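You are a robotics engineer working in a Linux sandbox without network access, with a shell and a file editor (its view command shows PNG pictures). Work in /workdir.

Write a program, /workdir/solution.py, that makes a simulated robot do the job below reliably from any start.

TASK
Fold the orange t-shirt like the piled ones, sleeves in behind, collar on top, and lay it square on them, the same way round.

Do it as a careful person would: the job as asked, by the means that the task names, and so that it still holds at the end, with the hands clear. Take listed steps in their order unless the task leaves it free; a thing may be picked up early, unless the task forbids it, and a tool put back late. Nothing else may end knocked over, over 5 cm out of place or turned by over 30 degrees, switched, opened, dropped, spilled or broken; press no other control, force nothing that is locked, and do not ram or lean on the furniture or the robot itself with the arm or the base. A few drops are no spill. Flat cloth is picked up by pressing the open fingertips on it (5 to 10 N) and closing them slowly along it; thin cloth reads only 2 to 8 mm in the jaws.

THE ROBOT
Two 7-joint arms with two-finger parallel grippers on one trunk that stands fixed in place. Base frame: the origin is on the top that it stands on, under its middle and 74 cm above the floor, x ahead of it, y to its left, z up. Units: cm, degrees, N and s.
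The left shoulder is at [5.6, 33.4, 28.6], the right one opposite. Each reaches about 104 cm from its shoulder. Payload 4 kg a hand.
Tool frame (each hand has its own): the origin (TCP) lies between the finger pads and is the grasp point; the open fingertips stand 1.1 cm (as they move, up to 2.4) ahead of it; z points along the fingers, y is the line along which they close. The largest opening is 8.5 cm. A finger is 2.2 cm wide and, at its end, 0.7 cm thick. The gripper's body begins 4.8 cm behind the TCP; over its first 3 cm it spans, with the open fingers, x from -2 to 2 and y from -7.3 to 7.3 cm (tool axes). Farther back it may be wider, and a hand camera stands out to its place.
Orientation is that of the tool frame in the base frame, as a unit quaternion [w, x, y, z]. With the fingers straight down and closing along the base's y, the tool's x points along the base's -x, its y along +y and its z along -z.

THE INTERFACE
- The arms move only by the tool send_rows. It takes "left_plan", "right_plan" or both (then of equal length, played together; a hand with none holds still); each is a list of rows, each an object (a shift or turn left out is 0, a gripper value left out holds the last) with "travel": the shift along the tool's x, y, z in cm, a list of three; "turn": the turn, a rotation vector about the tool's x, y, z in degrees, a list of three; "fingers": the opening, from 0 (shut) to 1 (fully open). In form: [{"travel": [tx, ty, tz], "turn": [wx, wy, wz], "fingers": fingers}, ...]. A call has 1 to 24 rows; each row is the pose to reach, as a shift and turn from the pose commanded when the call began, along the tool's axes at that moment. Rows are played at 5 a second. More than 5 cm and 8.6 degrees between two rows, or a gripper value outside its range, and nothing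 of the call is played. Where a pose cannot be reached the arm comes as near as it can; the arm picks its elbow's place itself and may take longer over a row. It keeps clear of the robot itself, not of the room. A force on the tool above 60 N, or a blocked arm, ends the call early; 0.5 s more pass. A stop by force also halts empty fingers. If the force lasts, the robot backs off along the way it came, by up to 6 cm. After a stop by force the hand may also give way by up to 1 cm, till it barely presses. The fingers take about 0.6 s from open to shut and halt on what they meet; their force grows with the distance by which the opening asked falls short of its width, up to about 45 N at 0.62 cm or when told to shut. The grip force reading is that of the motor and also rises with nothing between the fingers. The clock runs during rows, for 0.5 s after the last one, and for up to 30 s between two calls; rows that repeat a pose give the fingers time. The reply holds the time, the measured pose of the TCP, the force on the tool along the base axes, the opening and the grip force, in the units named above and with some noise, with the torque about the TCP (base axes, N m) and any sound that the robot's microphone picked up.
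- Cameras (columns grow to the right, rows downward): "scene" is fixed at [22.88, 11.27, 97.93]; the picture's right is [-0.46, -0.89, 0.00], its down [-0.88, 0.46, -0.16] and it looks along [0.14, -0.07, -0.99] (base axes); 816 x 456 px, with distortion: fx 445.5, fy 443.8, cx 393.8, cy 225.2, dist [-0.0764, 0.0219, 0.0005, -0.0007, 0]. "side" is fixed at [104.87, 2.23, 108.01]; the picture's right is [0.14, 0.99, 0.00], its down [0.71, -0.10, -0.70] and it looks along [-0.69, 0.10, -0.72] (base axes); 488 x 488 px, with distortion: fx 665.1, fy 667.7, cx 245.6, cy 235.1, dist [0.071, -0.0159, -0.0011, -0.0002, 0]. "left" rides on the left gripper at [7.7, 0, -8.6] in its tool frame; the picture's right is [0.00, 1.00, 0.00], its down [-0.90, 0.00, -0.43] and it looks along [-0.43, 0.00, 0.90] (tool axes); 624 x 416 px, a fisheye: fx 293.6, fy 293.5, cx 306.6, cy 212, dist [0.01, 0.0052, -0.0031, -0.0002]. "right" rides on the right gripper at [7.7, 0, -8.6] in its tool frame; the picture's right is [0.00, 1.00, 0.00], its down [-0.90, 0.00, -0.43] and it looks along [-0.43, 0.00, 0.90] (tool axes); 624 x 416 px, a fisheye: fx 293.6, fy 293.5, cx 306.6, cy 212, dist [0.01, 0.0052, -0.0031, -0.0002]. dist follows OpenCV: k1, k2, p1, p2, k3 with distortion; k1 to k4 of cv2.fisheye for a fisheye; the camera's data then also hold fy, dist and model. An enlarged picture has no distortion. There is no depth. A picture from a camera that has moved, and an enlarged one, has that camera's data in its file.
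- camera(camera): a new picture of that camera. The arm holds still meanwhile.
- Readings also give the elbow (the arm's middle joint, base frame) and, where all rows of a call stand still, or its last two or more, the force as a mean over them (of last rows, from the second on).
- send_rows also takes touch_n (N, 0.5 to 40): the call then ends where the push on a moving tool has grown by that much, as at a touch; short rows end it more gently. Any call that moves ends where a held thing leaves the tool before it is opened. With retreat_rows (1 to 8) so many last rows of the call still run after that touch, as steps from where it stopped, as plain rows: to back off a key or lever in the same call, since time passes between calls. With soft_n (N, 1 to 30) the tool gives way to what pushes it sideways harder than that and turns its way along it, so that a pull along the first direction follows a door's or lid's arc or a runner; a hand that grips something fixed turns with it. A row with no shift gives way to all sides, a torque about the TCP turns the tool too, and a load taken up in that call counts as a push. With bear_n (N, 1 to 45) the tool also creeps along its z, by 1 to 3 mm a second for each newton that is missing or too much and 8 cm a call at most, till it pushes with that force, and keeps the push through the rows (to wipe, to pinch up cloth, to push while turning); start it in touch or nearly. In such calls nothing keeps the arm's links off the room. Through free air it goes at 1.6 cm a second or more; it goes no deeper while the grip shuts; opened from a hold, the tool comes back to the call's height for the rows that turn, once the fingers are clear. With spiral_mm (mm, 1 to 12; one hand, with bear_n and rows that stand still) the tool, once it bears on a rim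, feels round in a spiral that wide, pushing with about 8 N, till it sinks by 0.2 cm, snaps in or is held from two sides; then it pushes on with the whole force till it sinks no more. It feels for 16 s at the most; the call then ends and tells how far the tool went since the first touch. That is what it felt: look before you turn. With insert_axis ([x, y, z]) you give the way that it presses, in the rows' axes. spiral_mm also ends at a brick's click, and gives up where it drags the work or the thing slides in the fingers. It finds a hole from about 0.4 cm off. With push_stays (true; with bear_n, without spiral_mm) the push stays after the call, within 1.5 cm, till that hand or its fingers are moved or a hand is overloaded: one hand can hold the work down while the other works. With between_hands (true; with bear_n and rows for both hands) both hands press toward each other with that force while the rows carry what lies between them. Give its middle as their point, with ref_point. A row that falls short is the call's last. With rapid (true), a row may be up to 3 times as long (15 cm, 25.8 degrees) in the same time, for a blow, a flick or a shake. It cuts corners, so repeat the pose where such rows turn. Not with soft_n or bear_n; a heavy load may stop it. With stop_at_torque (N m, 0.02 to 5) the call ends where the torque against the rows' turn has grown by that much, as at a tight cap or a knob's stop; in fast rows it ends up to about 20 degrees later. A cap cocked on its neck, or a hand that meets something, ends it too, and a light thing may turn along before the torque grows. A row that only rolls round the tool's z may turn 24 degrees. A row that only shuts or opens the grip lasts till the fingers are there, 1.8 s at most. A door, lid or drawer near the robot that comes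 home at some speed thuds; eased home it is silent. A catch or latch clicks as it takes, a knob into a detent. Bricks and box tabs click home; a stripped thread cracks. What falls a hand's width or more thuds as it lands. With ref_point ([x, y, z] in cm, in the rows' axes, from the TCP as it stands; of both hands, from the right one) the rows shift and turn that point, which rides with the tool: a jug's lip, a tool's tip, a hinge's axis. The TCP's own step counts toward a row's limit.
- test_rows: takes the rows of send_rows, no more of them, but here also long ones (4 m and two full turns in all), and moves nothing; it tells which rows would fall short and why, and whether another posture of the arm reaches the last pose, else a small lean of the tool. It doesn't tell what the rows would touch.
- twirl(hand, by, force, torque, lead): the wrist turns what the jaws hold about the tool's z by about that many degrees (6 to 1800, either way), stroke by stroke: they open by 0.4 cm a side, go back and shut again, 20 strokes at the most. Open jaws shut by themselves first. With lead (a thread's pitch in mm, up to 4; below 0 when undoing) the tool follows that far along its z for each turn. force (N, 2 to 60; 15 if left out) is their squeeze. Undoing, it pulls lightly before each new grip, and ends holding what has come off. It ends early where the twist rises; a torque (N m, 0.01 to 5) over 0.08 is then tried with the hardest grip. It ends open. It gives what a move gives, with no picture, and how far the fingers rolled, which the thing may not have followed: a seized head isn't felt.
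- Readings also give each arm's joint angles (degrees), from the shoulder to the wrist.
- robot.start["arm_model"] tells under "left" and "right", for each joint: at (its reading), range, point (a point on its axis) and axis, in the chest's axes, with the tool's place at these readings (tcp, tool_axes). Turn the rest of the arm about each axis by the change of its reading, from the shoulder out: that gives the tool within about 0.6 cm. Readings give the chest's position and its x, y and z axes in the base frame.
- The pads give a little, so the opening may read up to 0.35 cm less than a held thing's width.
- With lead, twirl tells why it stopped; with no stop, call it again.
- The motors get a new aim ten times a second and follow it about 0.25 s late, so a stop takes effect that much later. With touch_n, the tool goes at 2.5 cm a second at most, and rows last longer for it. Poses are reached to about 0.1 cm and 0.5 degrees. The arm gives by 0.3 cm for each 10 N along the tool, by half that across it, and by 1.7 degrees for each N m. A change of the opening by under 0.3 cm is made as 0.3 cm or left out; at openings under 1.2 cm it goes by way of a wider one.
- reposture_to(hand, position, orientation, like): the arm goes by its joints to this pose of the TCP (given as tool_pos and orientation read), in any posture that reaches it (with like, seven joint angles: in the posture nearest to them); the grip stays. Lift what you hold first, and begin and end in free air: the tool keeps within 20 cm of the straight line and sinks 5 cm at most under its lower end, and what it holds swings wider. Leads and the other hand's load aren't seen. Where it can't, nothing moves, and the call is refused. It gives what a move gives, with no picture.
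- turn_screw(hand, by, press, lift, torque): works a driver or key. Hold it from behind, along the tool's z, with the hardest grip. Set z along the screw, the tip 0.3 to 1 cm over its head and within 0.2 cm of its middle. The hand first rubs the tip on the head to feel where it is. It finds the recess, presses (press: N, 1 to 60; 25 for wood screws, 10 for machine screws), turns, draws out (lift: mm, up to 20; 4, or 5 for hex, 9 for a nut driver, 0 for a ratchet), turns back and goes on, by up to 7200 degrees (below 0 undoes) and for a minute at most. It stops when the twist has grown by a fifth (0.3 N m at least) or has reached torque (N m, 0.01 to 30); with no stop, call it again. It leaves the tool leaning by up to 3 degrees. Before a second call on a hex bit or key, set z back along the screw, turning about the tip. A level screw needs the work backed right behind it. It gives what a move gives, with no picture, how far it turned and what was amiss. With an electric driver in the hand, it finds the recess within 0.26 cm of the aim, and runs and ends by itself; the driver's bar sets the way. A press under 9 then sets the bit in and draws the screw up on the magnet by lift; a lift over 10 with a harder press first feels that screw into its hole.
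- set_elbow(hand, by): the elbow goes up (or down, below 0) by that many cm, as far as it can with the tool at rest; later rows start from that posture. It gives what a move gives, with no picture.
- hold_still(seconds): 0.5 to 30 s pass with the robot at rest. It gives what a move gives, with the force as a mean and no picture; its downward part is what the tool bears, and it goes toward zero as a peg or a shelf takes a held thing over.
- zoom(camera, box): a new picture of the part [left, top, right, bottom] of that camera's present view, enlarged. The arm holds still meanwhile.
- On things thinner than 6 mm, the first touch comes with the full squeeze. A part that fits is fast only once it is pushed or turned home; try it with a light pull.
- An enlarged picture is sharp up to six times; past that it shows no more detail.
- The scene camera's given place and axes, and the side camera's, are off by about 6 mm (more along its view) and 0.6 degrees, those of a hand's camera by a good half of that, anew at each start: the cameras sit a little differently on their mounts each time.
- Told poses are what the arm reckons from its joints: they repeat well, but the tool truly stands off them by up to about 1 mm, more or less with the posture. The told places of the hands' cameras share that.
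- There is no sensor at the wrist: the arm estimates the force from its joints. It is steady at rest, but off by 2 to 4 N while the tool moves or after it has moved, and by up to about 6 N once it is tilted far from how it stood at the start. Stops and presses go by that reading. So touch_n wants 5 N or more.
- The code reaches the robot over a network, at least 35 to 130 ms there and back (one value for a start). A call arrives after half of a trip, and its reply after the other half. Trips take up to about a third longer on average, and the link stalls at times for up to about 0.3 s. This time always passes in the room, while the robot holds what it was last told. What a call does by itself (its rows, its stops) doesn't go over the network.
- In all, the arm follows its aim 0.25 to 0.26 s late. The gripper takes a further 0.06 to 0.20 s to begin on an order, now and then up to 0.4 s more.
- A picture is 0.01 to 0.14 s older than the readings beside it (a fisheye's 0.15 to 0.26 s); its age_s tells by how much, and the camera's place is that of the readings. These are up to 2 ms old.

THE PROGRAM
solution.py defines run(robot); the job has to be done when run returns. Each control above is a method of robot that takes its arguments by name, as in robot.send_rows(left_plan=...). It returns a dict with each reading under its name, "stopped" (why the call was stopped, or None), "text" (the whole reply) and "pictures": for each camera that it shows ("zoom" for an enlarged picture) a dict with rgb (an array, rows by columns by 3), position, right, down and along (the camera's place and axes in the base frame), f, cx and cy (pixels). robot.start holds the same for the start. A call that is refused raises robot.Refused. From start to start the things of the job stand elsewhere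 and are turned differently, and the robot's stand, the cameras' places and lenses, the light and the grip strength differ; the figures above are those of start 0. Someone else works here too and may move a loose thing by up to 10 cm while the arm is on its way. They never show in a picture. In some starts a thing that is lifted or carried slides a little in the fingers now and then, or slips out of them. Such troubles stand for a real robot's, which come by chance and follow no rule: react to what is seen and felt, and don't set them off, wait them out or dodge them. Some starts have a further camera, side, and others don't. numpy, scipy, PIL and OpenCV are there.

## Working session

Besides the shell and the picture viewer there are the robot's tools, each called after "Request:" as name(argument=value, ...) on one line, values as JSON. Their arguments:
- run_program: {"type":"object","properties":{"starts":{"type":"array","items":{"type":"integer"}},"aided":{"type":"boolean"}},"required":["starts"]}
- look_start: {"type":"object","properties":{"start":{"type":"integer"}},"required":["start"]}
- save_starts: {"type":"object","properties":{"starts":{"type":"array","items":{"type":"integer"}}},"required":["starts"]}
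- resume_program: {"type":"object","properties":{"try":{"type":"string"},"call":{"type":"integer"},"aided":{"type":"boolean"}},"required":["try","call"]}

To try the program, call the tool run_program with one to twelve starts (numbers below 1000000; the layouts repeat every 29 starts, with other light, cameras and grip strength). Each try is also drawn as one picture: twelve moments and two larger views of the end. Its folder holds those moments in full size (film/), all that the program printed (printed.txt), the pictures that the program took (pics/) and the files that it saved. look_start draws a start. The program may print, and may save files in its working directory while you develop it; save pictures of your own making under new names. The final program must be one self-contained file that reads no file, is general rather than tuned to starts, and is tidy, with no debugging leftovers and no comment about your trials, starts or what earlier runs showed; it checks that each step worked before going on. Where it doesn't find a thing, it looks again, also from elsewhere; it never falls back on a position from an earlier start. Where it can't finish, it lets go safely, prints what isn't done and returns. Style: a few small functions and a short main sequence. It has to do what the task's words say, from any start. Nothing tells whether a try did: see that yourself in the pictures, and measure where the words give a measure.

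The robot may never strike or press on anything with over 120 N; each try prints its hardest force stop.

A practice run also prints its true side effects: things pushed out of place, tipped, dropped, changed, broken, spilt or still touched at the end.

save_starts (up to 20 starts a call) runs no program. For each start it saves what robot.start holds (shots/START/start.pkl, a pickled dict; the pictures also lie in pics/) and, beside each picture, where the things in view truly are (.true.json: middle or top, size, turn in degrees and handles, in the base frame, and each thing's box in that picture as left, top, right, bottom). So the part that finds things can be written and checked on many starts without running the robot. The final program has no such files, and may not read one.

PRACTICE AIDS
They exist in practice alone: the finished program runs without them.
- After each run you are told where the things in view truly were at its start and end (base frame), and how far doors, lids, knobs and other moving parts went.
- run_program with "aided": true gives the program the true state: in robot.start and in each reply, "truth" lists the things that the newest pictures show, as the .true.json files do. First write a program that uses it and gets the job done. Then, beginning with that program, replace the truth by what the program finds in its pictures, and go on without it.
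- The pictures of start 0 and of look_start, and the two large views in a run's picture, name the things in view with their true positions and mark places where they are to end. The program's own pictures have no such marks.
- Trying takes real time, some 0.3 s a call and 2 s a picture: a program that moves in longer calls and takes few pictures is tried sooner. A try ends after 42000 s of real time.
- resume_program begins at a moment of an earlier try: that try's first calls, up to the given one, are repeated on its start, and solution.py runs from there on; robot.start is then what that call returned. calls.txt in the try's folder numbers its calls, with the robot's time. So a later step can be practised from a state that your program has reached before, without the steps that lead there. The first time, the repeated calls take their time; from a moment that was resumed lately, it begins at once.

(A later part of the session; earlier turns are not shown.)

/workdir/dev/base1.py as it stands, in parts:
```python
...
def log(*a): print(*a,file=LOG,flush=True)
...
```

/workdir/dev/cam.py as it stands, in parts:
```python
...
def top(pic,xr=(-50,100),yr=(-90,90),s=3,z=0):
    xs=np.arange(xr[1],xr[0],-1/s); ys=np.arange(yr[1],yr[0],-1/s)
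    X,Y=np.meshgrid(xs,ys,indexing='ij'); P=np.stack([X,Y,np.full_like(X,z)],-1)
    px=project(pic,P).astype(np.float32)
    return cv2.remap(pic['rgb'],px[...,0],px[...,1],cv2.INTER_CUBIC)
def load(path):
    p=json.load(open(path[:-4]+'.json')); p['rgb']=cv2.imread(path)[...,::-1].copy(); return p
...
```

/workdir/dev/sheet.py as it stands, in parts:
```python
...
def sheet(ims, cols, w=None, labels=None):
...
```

```bash
cd /workdir; cat dev/e4.py; cat dev/cam.py dev/tops.py dev/sheet.py dev/mock0.py dev/kin.py
```

```text
def jaw_yaw(h,xy,closing,near=None):
    a=az(np.array(xy)-SH[h][:2]) if near is None else near
    return a+wrap(closing+90-a,180)
def pinch(b,h,tip,out,mode,inset=2.2,w=5.0,bear=True):
    out=unit(out[:2]); xy=np.array(tip[:2])-inset*out
    yaw=jaw_yaw(h,xy,az(out)+(90 if mode=='tan' else 0))
    lean=-unit(xy-SH[h][:2])*max(0,27-np.linalg.norm(xy-SH[h][:2]))*2
    log('PINCH',h,xy,yaw,mode)
    top=max(b.at(h)[2]-10,13)
    b.go(**{h:[(pose(xy,13,yaw,lean),w),(pose(xy,ahead(w)+1.8,yaw,lean),w)]})
    b.go(**{h:[pose(xy,ahead(w)-0.4,yaw,lean)]},touch_n=6)
    P=b.at(h)
    if bear: b.go(**{h:[(P,w*f) for f in (0.75,0.5,0.25,0)]},bear_n=7)
    else: b.go(**{h:[(P+[0,0,ahead(w*f)-ahead(w),0,0,0],w*f) for f in (0.66,0.33,0)]})
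def own(b): return np.array(b.tr['own_corners'])
def cen(b): return np.array(b.tr['centre'])
def stretch(b,c,z,d0,d1,lean=15):
    def two(d): return dict(left=pose((c[0],c[1]+d/2),z,-60,(10,-lean)),right=pose((c[0],c[1]-d/2),z,80,(10,lean)))
    b.go(**two(d0)); b.go(**two(d1),touch_n=5)
    log('STRETCH',np.linalg.norm(b.at('left')[:3]-b.at('right')[:3]))
def shift(b,d,**k): return b.go(**{h:[b.at(h)+np.r_[x,0,0,0] for x in d] for h in HANDS},**k)
def views(b,*c):
    for x in c: b.look(x)
def layflat(b,c):
    b.look('scene'); zl=own(b)[:,2].min(); z=b.at('left')[2]; L=z-zl; log('LEN',L)
    x=b.at('left')[0]
    e=min(20+L,62); shift(b,[(24-x,0,2-zl),(26-x,0,-zl-4),(e-x,0,8-z),(e+3-x,0,3.2-z)],step=4)
    views(b,'scene','left','right')
    b.go(**{h:[(b.at(h),4.5),(b.at(h)+[0,0,12,0,0,0],4.5)] for h in HANDS})
    b.go(left=pose((42,36),42,-90),right=pose((42,0),42,90)); views(b,'left','right')
    b.go(left=pose((35,62),35,-30),right=pose((35,-45),35,30)); views(b,'scene')
def run(robot):
    b=Bot(robot); v={41.34:0,43.38:1}.get(robot.start['left_tool_pos'][0])
    v=VAR[robot.start['left_tool_pos'][0]]; route,mode,bear=v; log(v)
    b.home('left',pose((45,42),30,-30)); b.home('right',pose((38,-15),30,30))
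    b.look('scene'); hull=np.array(b.tr['corners'])
    ref=own(b)[3] if route!='collar' else np.array(b.tr['neck'])
    tip=hull[np.argmin(np.linalg.norm(hull-ref,axis=1))]
    pinch(b,'right',tip,tip-cen(b),mode,bear=bear)
    P=b.at('right'); spot=np.array([42,18.])
    b.go(right=[P+[0,0,10,0,0,0],pose((P[:2]+spot)/2,40,50,dirv(55)*20),pose(spot,70,55,dirv(55)*50)],left=[b.at('left'),pose((40,50),35,-30),pose((38,45),48,0,dirv(-90)*20)])
    views(b,'left','side','scene')
    zl=own(b)[:,2].min(); L=70-zl; log('HANG',L)
    if route=='collar':
        b.go(right=[pose((22,18),L-3,55,dirv(70)*25),pose((57,18),8,55),pose((62,18),3.5,55)],left=[pose((45,50),35,-60)]*3)
        P=b.at('right'); b.go(right=[(P,5),(P+[0,0,10,0,0,0],5),pose((45,-5),40,90)],left=[b.at('left')]*2+[pose((45,38),40,-90)])
        views(b,'left','right','scene')
        s=own(b)[2:]; s=s[np.argsort(-s[:,1])]
        pinch(b,'left',s[0],s[0]-np.array(b.tr['neck']),mode,bear=bear)
        P=b.at('left'); b.go(left=P+[0,8,6,0,0,0]); b.look('scene'); s=own(b)[2:]; s=s[np.argmax(np.linalg.norm(s-b.at('left')[:3],axis=1))]
        pinch(b,'right',s,s-np.array(b.tr['neck']),mode,bear=bear)
        shift(b,[(0,0,12)]); stretch(b,(40,17),50,34,48); views(b,'left','right','side'); layflat(b,None); return
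    b.go(right=[pose((42,28),70,55,dirv(55)*50),pose((42,26),L-2,55,dirv(55)*35),pose((42,-2),L-25,55,dirv(55)*10)],left=[pose((38,52),40,-20,dirv(-90)*10)]*2+[pose((42,38),25,-90)])
    views(b,'left','scene')
    H=own(b)[:2]; k=np.argmax(np.linalg.norm(H-b.at('right')[:3],axis=1))
    pinch(b,'left',H[k],H[k]-b.at('right')[:3],mode,bear=bear)
    b.go(left=b.at('left')+[0,0,10,0,0,0])
    if route=='sleeves':
        stretch(b,(35,15),45,L-9,L+3); views(b,'left','right','side','scene')
        D=45-own(b)[:,2].min(); log('DEPTH',D)
        shift(b,[(-10,0,0),(-8,0,D-48),(D-14,0,-38),(D-10,0,-41.5)],step=4)
        P=b.at('left'); b.go(left=[(P,4.5),(P+[0,0,10,0,0,0],4.5),pose((40,35),40,-90)]); views(b,'left','scene','right')
        s=own(b)[2:]; s=s[np.argmax(np.linalg.norm(s-b.at('right')[:3],axis=1))]
        pinch(b,'left',s,s-cen(b),mode,bear=bear)
        shift(b,[(0,0,12)]); stretch(b,(40,17),50,34,50); views(b,'left','right','side'); layflat(b,None)
    else:
        P=b.at('right'); b.go(right=[pose((45,-5),12,55),(pose((45,-5),12,55),6),(pose((45,-15),25,55),6)])
        b.go(left=[pose((42,22),40,-60,dirv(-30)*20),pose((42,18),70,-30,dirv(-30)*50)],right=[pose((45,-25),35,60),pose((40,-10),48,20,dirv(90)*20)])
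        views(b,'right','side','scene')
        zl=own(b)[:,2].min(); L=70-zl; log('HANG',L)
        b.go(left=[pose((46,-2),70,-40,dirv(-40)*50),pose((46,0),L-2,-40,dirv(-40)*35),pose((46,40),12,-60),pose((46,44),5,-60)],right=[pose((40,-32),38,40)]*3+[pose((45,0),40,90)])
        views(b,'right','scene')
        H=own(b)[:2]; k=np.argmax(np.linalg.norm(H-b.at('left')[:3],axis=1))
        pinch(b,'right',H[k],H[k]-cen(b),mode,bear=bear)
        shift(b,[(0,0,12)]); stretch(b,(40,17),50,22,34); views(b,'left','right','side'); layflat(b,None)
VAR={41.34:('sleeves','tan',True),43.38:('sleeves','rad',True),44.59:('sleeves','tan',False),40.13:('hem','tan',True),37.32:('hem','rad',False),38.92:('collar','tan',True)}
import numpy as np, cv2, json, pickle
def project(pic, P):
    P=np.asarray(P,float); d=P-np.asarray(pic['position'])
    x=d@np.asarray(pic['right']); y=d@np.asarray(pic['down']); z=d@np.asarray(pic['along'])
    fy=pic.get('fy',pic['f']); k=pic.get('dist'); 
    if pic.get('model')=='fisheye':
        r=np.hypot(x,y)+1e-9; t=np.arctan2(r,z); t2=t*t
        td=t*(1+t2*(k[0]+t2*(k[1]+t2*(k[2]+t2*k[3]))))
        u,v=x/r*td,y/r*td; ok=t<1.15
    else:
        ok=z>1; z=np.maximum(z,1e-3); u,v=x/z,y/z; r2=u*u+v*v; ok&=r2<2.0
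        if k is not None and len(k):
            s=1+r2*(k[0]+r2*(k[1]+r2*k[4]))
            u,v=u*s+2*k[2]*u*v+k[3]*(r2+2*u*u), v*s+k[2]*(r2+2*v*v)+2*k[3]*u*v
    px=np.stack([u*pic['f']+pic['cx'],v*fy+pic['cy']],-1)
    return np.where(ok[...,None],px,-1e4)
def top(pic,xr=(-50,100),yr=(-90,90),s=3,z=0):
    xs=np.arange(xr[1],xr[0],-1/s); ys=np.arange(yr[1],yr[0],-1/s)
    X,Y=np.meshgrid(xs,ys,indexing='ij'); P=np.stack([X,Y,np.full_like(X,z)],-1)
    px=project(pic,P).astype(np.float32)
    return cv2.remap(pic['rgb'],px[...,0],px[...,1],cv2.INTER_CUBIC)
def load(path):
    p=json.load(open(path[:-4]+'.json')); p['rgb']=cv2.imread(path)[...,::-1].copy(); return p
def start(i): return pickle.load(open(f'/workdir/shots/{i}/start.pkl','rb'))
import sys,glob; sys.path.insert(0,'/workdir/dev')
from cam import *; from sheet import sheet
def grid(a,xr,yr,S,step=10):
    a=a[...,::-1].copy()
    for x in range(int(np.ceil(xr[0]/step))*step,xr[1]+1,step):
        for y in range(int(np.ceil(yr[0]/step))*step,yr[1]+1,step):
            cv2.drawMarker(a,(int((yr[1]-y)*S),int((xr[1]-x)*S)),(0,0,0),0,7,1)
    for x in range(int(np.ceil(xr[0]/step))*step,xr[1]+1,step): cv2.putText(a,str(x),(0,int((xr[1]-x)*S)+4),0,0.35,(255,0,0),1)
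    for y in range(int(np.ceil(yr[0]/step))*step,yr[1]+1,step): cv2.putText(a,str(y),(int((yr[1]-y)*S)-6,a.shape[0]-3),0,0.35,(255,0,0),1)
    return a
if __name__=='__main__':
    out,cols,S=sys.argv[1],int(sys.argv[2]),float(sys.argv[3]); xr=tuple(map(int,sys.argv[4].split(','))); yr=tuple(map(int,sys.argv[5].split(',')))
    fs=sys.argv[6:]
    cv2.imwrite(out,sheet([grid(top(load(f),xr,yr,S,0.5),xr,yr,S) for f in fs],cols,None,[f.split('/')[1].split('start')[-1]+' '+f.split('/')[-1][:-4] for f in fs]))
import sys, cv2, numpy as np
def sheet(ims, cols, w=None, labels=None):
    if w: ims=[cv2.resize(i,(w,int(i.shape[0]*w/i.shape[1])),interpolation=cv2.INTER_AREA) for i in ims]
    H=max(i.shape[0] for i in ims); W=max(i.shape[1] for i in ims)
    rows=(len(ims)+cols-1)//cols
    out=np.zeros((rows*H,cols*W,3),np.uint8)
    for k,i in enumerate(ims):
        r,c=divmod(k,cols); out[r*H:r*H+i.shape[0],c*W:c*W+i.shape[1]]=i
        if labels: cv2.putText(out,str(labels[k]),(c*W+4,r*H+16),0,0.55,(0,0,0),3); cv2.putText(out,str(labels[k]),(c*W+4,r*H+16),0,0.55,(0,255,255),1)
    return out
if __name__=='__main__':
    out,cols,w=sys.argv[1],int(sys.argv[2]),int(sys.argv[3]); fs=sys.argv[4:]
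    cv2.imwrite(out,sheet([cv2.imread(f) for f in fs],cols,w,[f.split('/')[-1][:-4] if 'shots' not in f else f.split('/')[1] for f in fs]))
import sys,os,pickle,json,numpy as np
from scipy.spatial.transform import Rotation as Rot
os.chdir('/workdir/tmp'); sys.path.insert(0,'/workdir'); import solution as S
class Mock:
    def __init__(s,i):
        s.start=pickle.load(open(f'/workdir/shots/{i}/start.pkl','rb')); s.st=dict(s.start); s.tr=json.load(open(f'/workdir/shots/{i}/pics/000_scene.true.json'))['things']; s.st['truth']=s.tr; s.start['truth']=s.tr
    def R(s,h): q=s.st[h+'_orientation']; return Rot.from_quat([q[1],q[2],q[3],q[0]])
    def put(s,h,p,R): q=R.as_quat(); s.st[h+'_tool_pos']=list(p); s.st[h+'_orientation']=[q[3],*q[:3]]
    def reposture_to(s,hand,position,orientation,like=None): s.st[hand+'_tool_pos']=position; s.st[hand+'_orientation']=orientation; return dict(s.st)
    def send_rows(s,left_plan=None,right_plan=None,**k):
        for h,pl in (('left',left_plan),('right',right_plan)):
            if not pl: continue
            p0,R0=np.array(s.st[h+'_tool_pos']),s.R(h); pp,Rp=p0,R0; m=3 if k.get('rapid') else 1; bad=None
            for r in pl:
                p=p0+R0.apply(r['travel']); R=R0*Rot.from_rotvec(r['turn'],degrees=True)
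                assert np.linalg.norm(p-pp)<=5*m and np.degrees((Rp.inv()*R).magnitude())<=8.6*m; pp,Rp=p,R
                po=S.posture(h,S.topose(p,R,0))
                if not(25<po['d']<71 and 8<po['q6']<112 and abs(po['q7'])<160): bad=(p.round(),po)
            if bad: print('BAD',h,bad)
            s.put(h,p,R)
        s.st['time_s']+=0.2*len(pl or left_plan)+0.7
        return dict(s.st)
    def camera(s,camera):
        t=s.tr[0]
        zs=[s.st[h+'_tool_pos'][2] for h in S.HANDS]
        z=0 if max(zs)<44 else max(zs)-(55 if max(zs)>60 else 40 if max(zs)>50 else 30)
        t['own_corners']=[[42,28,z],[30,20,z],[40,30,z],t['own_corners'][3]]
        return dict(s.st)
    def zoom(s,camera,box): return dict(s.st)
for i in sys.argv[1:]:
    m=Mock(i); S.run(m); print(i,m.st['time_s'])
import numpy as np
from scipy.spatial.transform import Rotation as Rot
def fk(model,q,chest=np.array([0,0,28.58])):
    R=np.eye(3); t=np.zeros(3); pts=[]; axs=[]
    for p,a,d in zip(np.array(model['point']),np.array(model['axis']),np.radians(np.array(q)-model['at'])):
        pts.append(R@p+t+chest); axs.append(R@a)
        Rj=Rot.from_rotvec(a/np.linalg.norm(a)*d).as_matrix(); t=t+R@(p-Rj@p); R=R@Rj
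    return R@np.array(model['tcp'])+t+chest, R@np.array(model['tool_axes']).T, np.array(pts), np.array(axs)
```

View /workdir/start0/pics/000_scene.png

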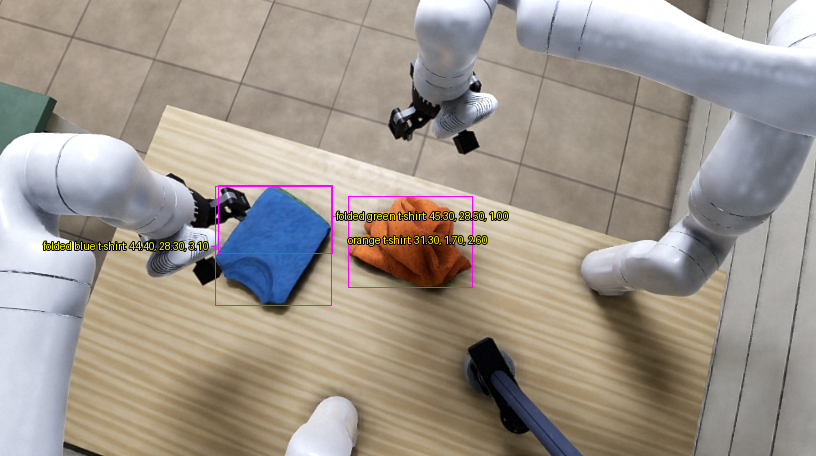

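```bash
cd /workdir; ls runs/008_start9 runs/008_start9/pics runs/008_start9/film; cat runs/008_start9/calls.txt | head -80; cat shots/0/pics/000_scene.true.json
```

```text
runs/008_start9:
calls.txt
film
film.png
log.txt
pics
printed.txt
solution.py

runs/008_start9/film:
00_0s.png
01_18s.png
02_26s.png
03_31s.png
04_37s.png
05_48s.png
06_56s.png
07_64s.png
08_82s.png
09_82s.png
10_94s.png
11_94s.png

runs/008_start9/pics:
000_left.json
000_left.png
000_right.json
000_right.png
000_scene.json
000_scene.png
000_side.json
000_side.png
005_scene.json
005_scene.png
012_left.json
012_left.png
013_side.json
013_side.png
014_scene.json
014_scene.png
017_left.json
017_left.png
018_scene.json
018_scene.png
027_left.json
027_left.png
028_right.json
028_right.png
029_side.json
029_side.png
030_scene.json
030_scene.png
034_left.json
034_left.png
035_scene.json
035_scene.png
036_right.json
036_right.png
045_left.json
045_left.png
046_right.json
046_right.png
047_side.json
047_side.png
048_scene.json
048_scene.png
050_scene.json
050_scene.png
051_left.json
051_left.png
052_right.json
052_right.png
055_left.json
055_left.png
056_right.json
056_right.png
059_scene.json
059_scene.png
1 10.1 s reposture_to
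2 17.5 s reposture_to
3 17.6 s camera
4 20.9 s send_rows
5 22.6 s send_rows
6 25.9 s send_rows
7 31.1 s send_rows
8 31.1 s camera
9 31.2 s camera
10 31.3 s camera
11 36.6 s send_rows
12 36.7 s camera
13 36.8 s camera
14 39.1 s send_rows
15 40.7 s send_rows
16 47.7 s send_rows
17 49.6 s send_rows
18 52.3 s send_rows
19 55.3 s send_rows
20 55.4 s camera
21 55.5 s camera
22 55.5 s camera
23 55.6 s camera
24 60.5 s send_rows
25 63.9 s send_rows
26 64.0 s camera
27 64.0 s camera
28 64.1 s camera
29 66.7 s send_rows
30 68.3 s send_rows
31 75.4 s send_rows
32 76.6 s send_rows
33 79.0 s send_rows
34 81.6 s send_rows
35 81.7 s camera
36 81.8 s camera
37 81.9 s camera
38 82.0 s camera
39 86.3 s send_rows
40 86.4 s camera
41 86.5 s camera
42 86.6 s camera
43 89.1 s send_rows
44 91.1 s send_rows
45 91.1 s camera
46 91.2 s camera
47 94.0 s send_rows
48 94.1 s camera
{"time_s": 0.0, "things": [{"name": "orange t-shirt", "centre": [31.3, 1.7, 2.6], "corners": [[20.0, 0.1, 0.8], [32.9, -9.9, 0.5], [41.1, -0.6, 3.1], [35.3, 14.5, 0.7]], "top_z": 7.3, "own_corners": [[31.2, 3.6, 0.1], [27.4, -2.0, 0.1], [25.1, -5.5, 0.5], [35.2, 10.8, 0.1]], "lies_open": 0.24, "neck": [21.0, -3.3, 0.1], "box": [348, 196, 472, 287]}, {"name": "folded blue t-shirt", "centre": [44.4, 28.3, 3.1], "size": [18.9, 22.9, 2.1], "yaw": 28.0, "tilt": 0, "foot_top_z": [2.1, 4.2], "box": [215, 186, 331, 305]}, {"name": "folded green t-shirt", "centre": [45.3, 28.5, 1.0], "size": [18.9, 22.9, 2.1], "yaw": 26.0, "tilt": 0, "foot_top_z": [-0.2, 2.2], "box": [218, 185, 332, 253]}]}
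```

View /workdir/runs/008_start9/film.png

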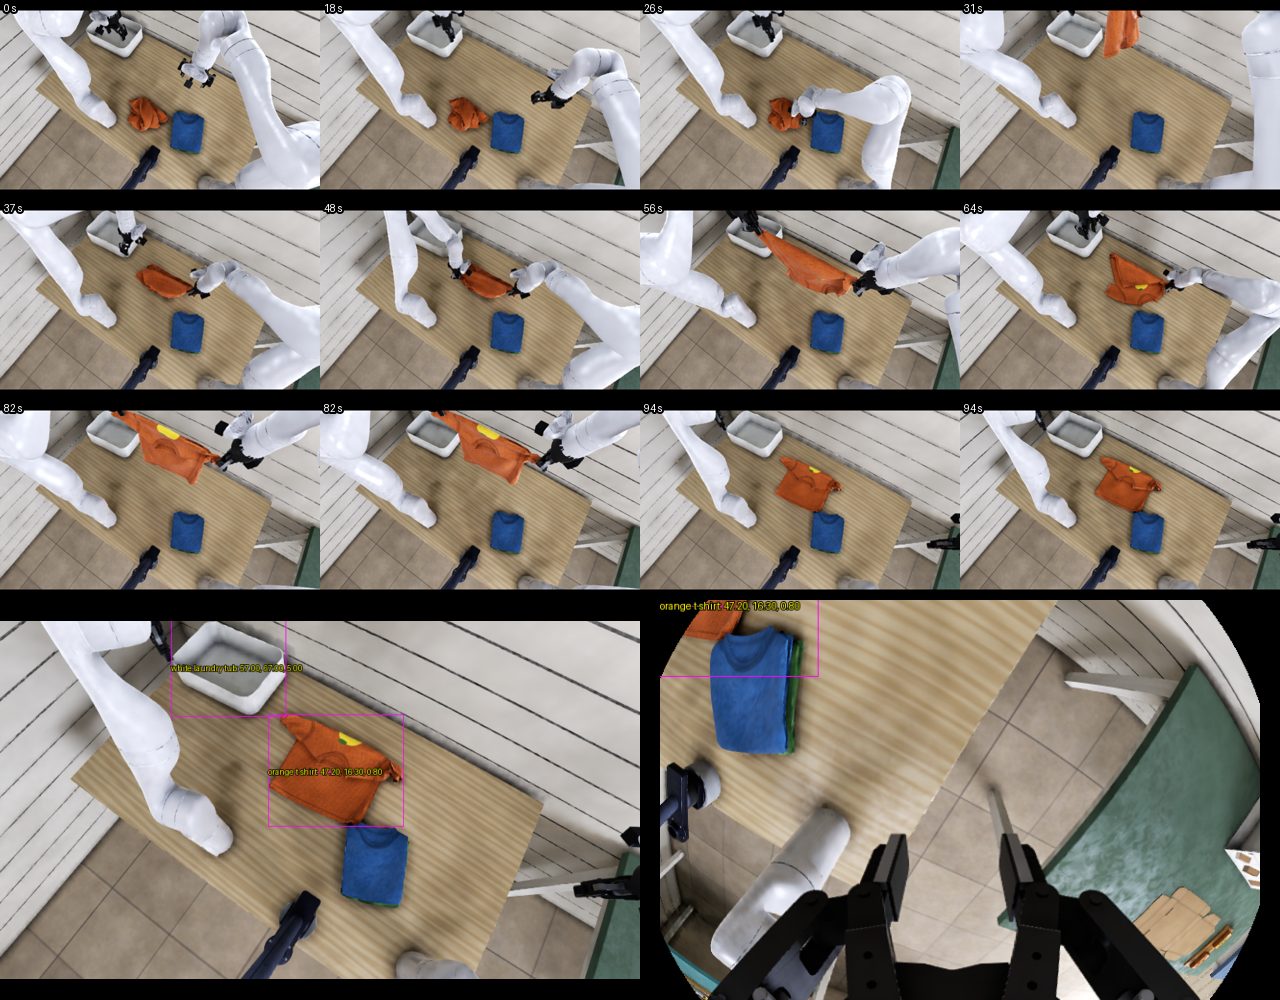

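```bash
cd /workdir; python3 dev/tops.py tmp/a.png 3 6 "5,80" "-25,55" runs/008_start9/pics/018_scene.png runs/008_start9/pics/035_scene.png runs/008_start9/pics/059_scene.png runs/008_start67/pics/018_scene.png runs/008_start67/pics/034_scene.png runs/008_start38/pics/035_scene.png; ls runs/008_start*/pics/*scene.png
```

```text
runs/008_start125/pics/000_scene.png
runs/008_start125/pics/005_scene.png
runs/008_start125/pics/013_scene.png
runs/008_start125/pics/016_scene.png
runs/008_start125/pics/027_scene.png
runs/008_start125/pics/032_scene.png
runs/008_start125/pics/044_scene.png
runs/008_start125/pics/046_scene.png
runs/008_start125/pics/055_scene.png
runs/008_start154/pics/000_scene.png
runs/008_start154/pics/005_scene.png
runs/008_start154/pics/013_scene.png
runs/008_start154/pics/019_scene.png
runs/008_start154/pics/025_scene.png
runs/008_start154/pics/037_scene.png
runs/008_start154/pics/039_scene.png
runs/008_start154/pics/048_scene.png
runs/008_start38/pics/000_scene.png
runs/008_start38/pics/005_scene.png
runs/008_start38/pics/013_scene.png
runs/008_start38/pics/016_scene.png
runs/008_start38/pics/029_scene.png
runs/008_start38/pics/034_scene.png
runs/008_start38/pics/047_scene.png
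runs/008_start38/pics/049_scene.png
runs/008_start38/pics/058_scene.png
runs/008_start67/pics/000_scene.png
runs/008_start67/pics/005_scene.png
runs/008_start67/pics/013_scene.png
runs/008_start67/pics/017_scene.png
runs/008_start67/pics/029_scene.png
runs/008_start67/pics/034_scene.png
runs/008_start67/pics/047_scene.png
runs/008_start67/pics/049_scene.png
runs/008_start67/pics/058_scene.png
runs/008_start9/pics/000_scene.png
runs/008_start9/pics/005_scene.png
runs/008_start9/pics/014_scene.png
runs/008_start9/pics/018_scene.png
runs/008_start9/pics/030_scene.png
runs/008_start9/pics/035_scene.png
runs/008_start9/pics/048_scene.png
runs/008_start9/pics/050_scene.png
runs/008_start9/pics/059_scene.png
runs/008_start96/pics/000_scene.png
runs/008_start96/pics/005_scene.png
runs/008_start96/pics/013_scene.png
runs/008_start96/pics/017_scene.png
runs/008_start96/pics/028_scene.png
runs/008_start96/pics/033_scene.png
runs/008_start96/pics/046_scene.png
runs/008_start96/pics/048_scene.png
runs/008_start96/pics/057_scene.pngTraceback (most recent call last):
  File "/workdir/dev/tops.py", line 14, in <module>
    cv2.imwrite(out,sheet([grid(top(load(f),xr,yr,S,0.5),xr,yr,S) for f in fs],cols,None,[f.split('/')[1].split('start')[-1]+' '+f.split('/')[-1][:-4] for f in fs]))
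                                    ~~~~^^^
  File "/workdir/dev/cam.py", line 23, in load
    p=json.load(open(path[:-4]+'.json')); p['rgb']=cv2.imread(path)[...,::-1].copy(); return p
                ~~~~^^^^^^^^^^^^^^^^^^^
FileNotFoundError: [Errno 2] No such file or directory: 'runs/008_start67/pics/018_scene.json'
```

View /workdir/tmp/a.png

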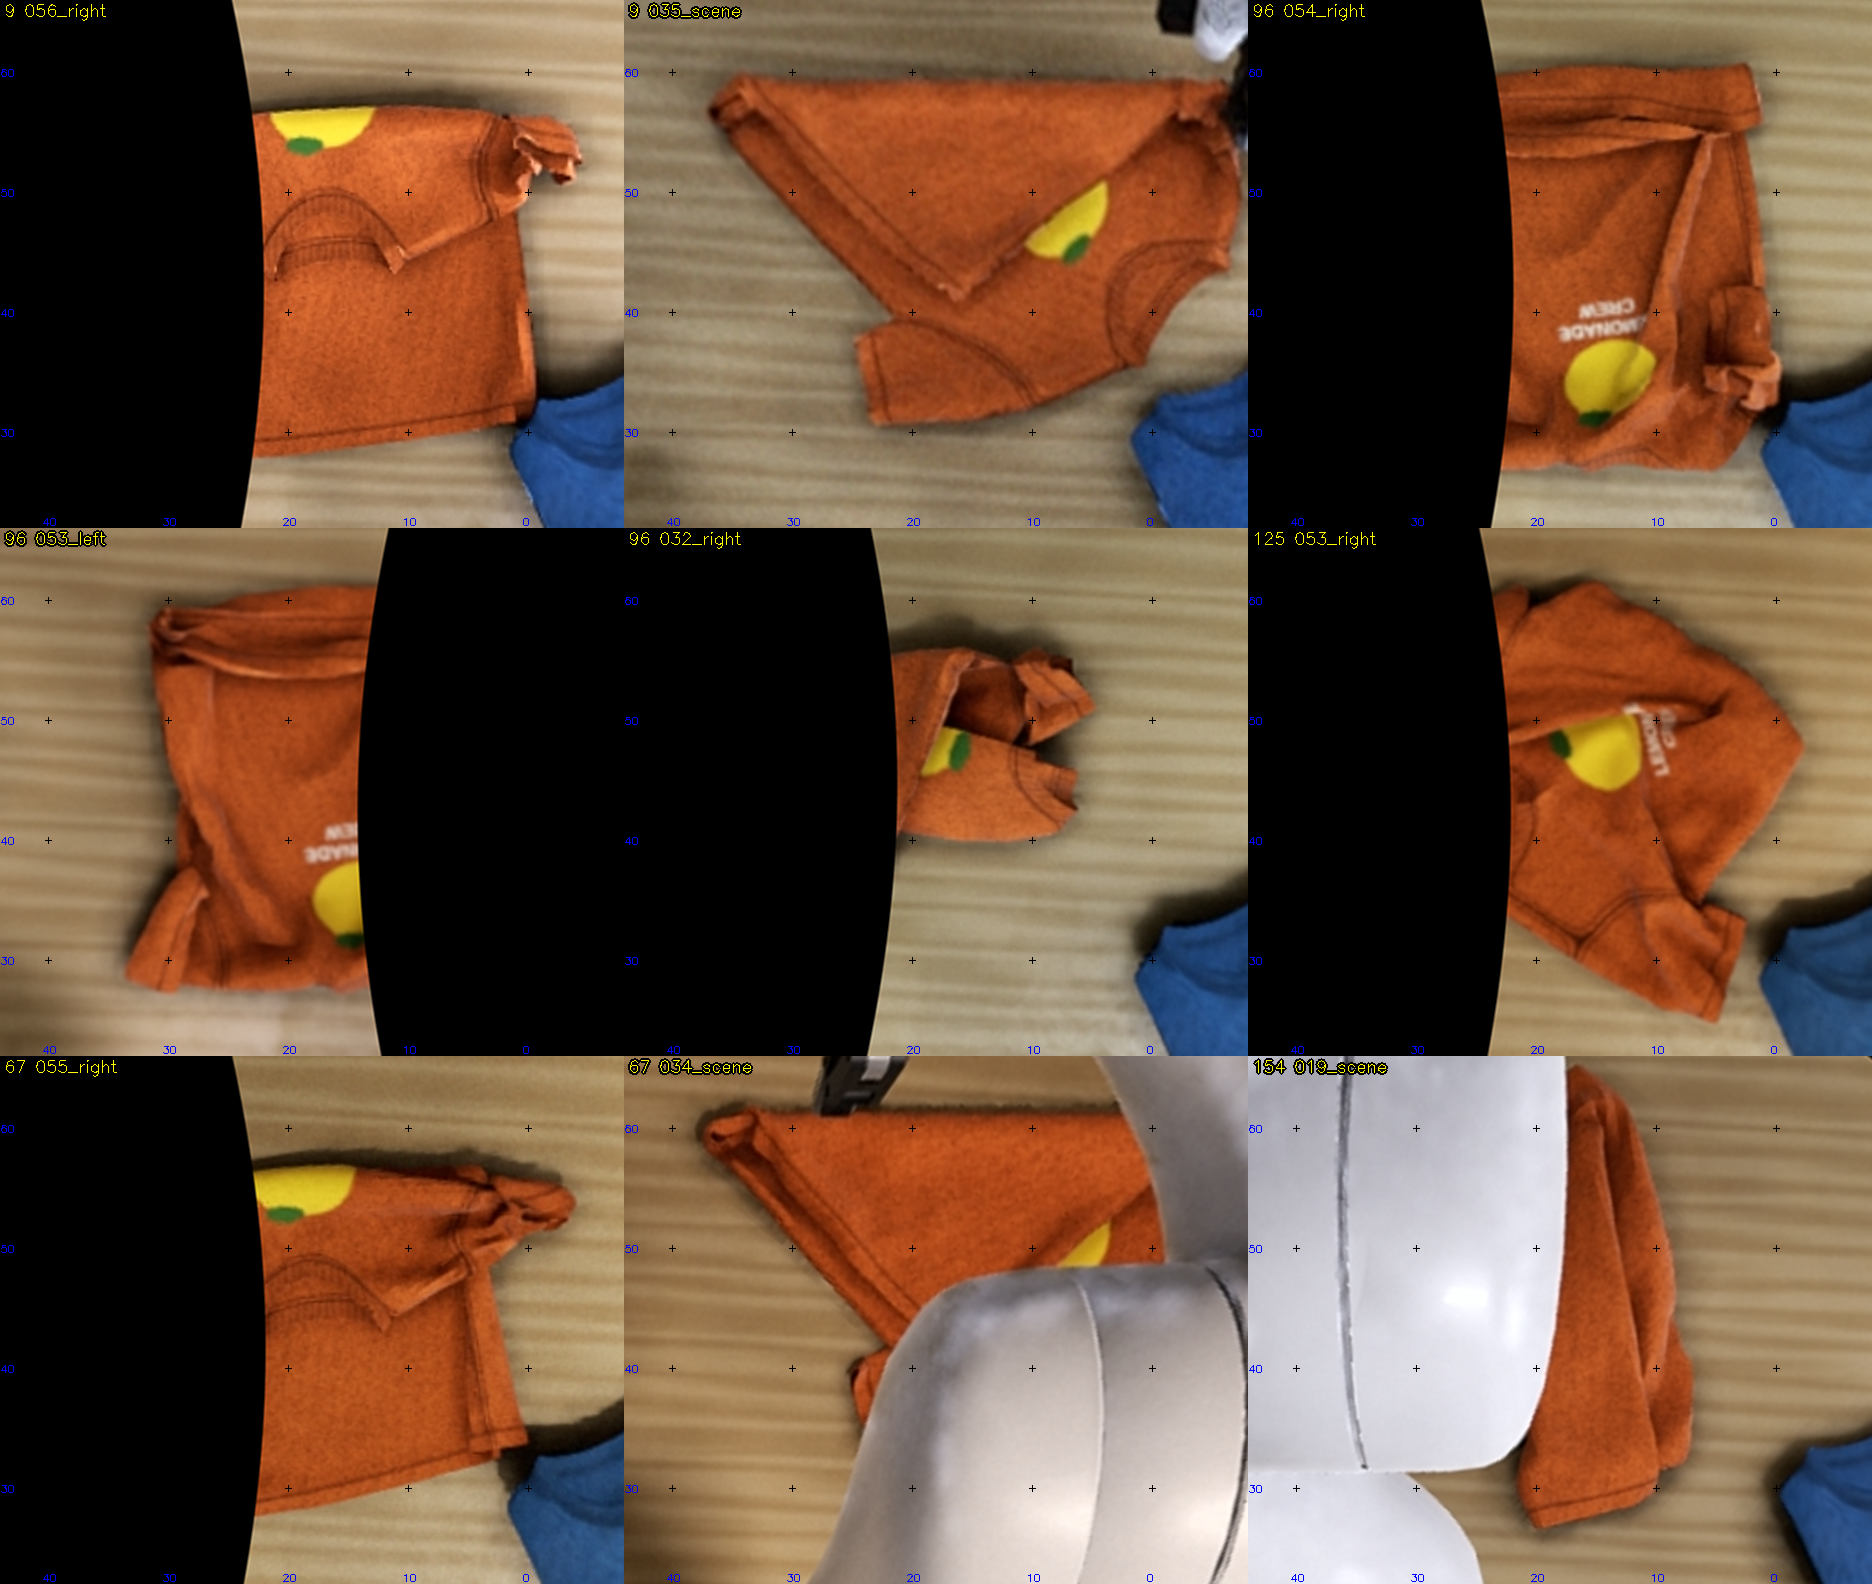

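```bash
cd /workdir; ls runs/005_start0/pics runs/005_start2/pics; python3 dev/sheet.py tmp/a.png 4 480 $(for i in 0 1 2 3 4 5 6 7 8 9 10 11 12 13 14 15 16 17 18 19 20 21 22 23; do echo shots/$i/pics/000_scene.png; done)
```

```text
runs/005_start0/pics:
000_left.json
000_left.png
000_right.json
000_right.png
000_scene.json
000_scene.png
000_side.json
000_side.png
002_scene.json
002_scene.png
003_left.json
003_left.png
004_right.json
004_right.png

runs/005_start2/pics:
000_left.json
000_left.png
000_right.json
000_right.png
000_scene.json
000_scene.png
000_side.json
000_side.png
002_scene.json
002_scene.png
003_left.json
003_left.png
004_right.json
004_right.png
```

View /workdir/tmp/a.png

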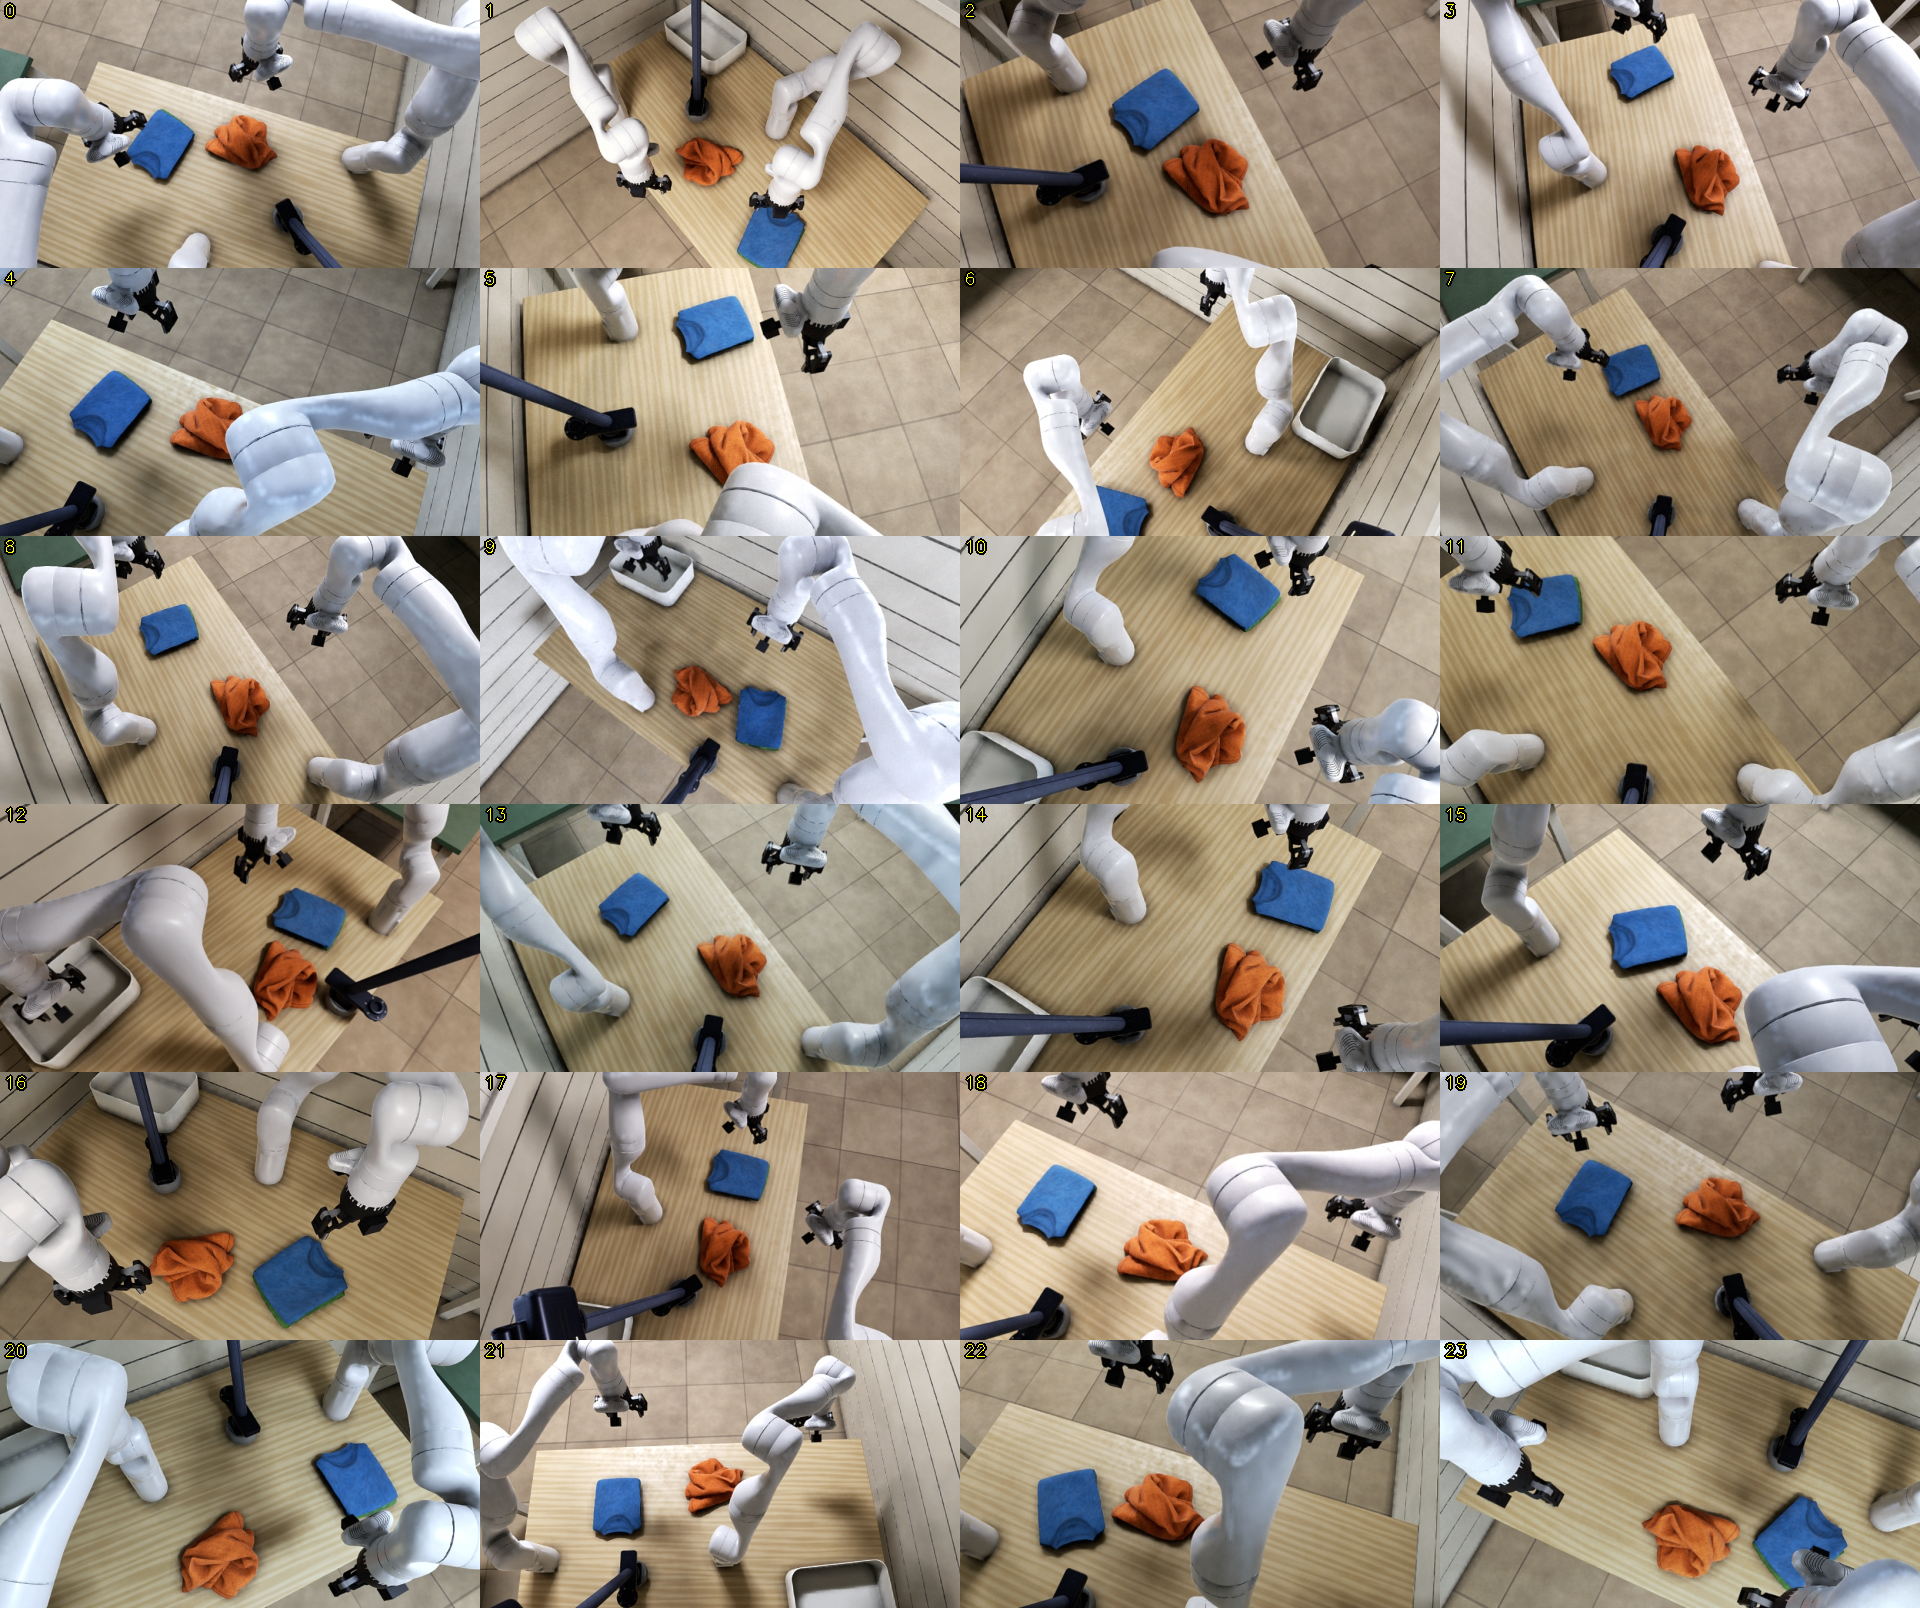

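```bash
cd /workdir; cat > tmp/t1.py <<'E'
import sys; sys.path.insert(0,'dev')
from cam import *; from sheet import sheet
ims=[];lab=[]
for f in ['runs/005_start0/pics/003_left.png','runs/005_start2/pics/004_right.png','runs/005_start21/pics/004_right.png','runs/005_start12/pics/003_left.png','shots/11/pics/000_scene.png','shots/20/pics/000_scene.png','shots/4/pics/000_scene.png','shots/18/pics/000_scene.png']:
    p=load(f); t=top(p,(-30,90),(-90,90),2.5); g=cv2.GaussianBlur(t.astype(np.float32),(0,0),3)+4
    a=np.log(g[...,0]/g[...,1]); b=np.log(g[...,1]/g[...,2])
    def show(v,lo,hi): return cv2.applyColorMap(np.clip((v-lo)/(hi-lo)*255,0,255).astype(np.uint8),cv2.COLORMAP_TURBO)
    m=t.sum(2)>0; 
    ims+=[t[...,::-1].copy(),show(a,-.05,.35),show(b,0,.6),show(b-1.3*a,-.2,.3)]; lab+=[f[5:22],'a','b','b-1.3a']
cv2.imwrite('tmp/a.png',sheet(ims,4,None,lab))
E
python3 tmp/t1.py
```

```text
(no output)
```

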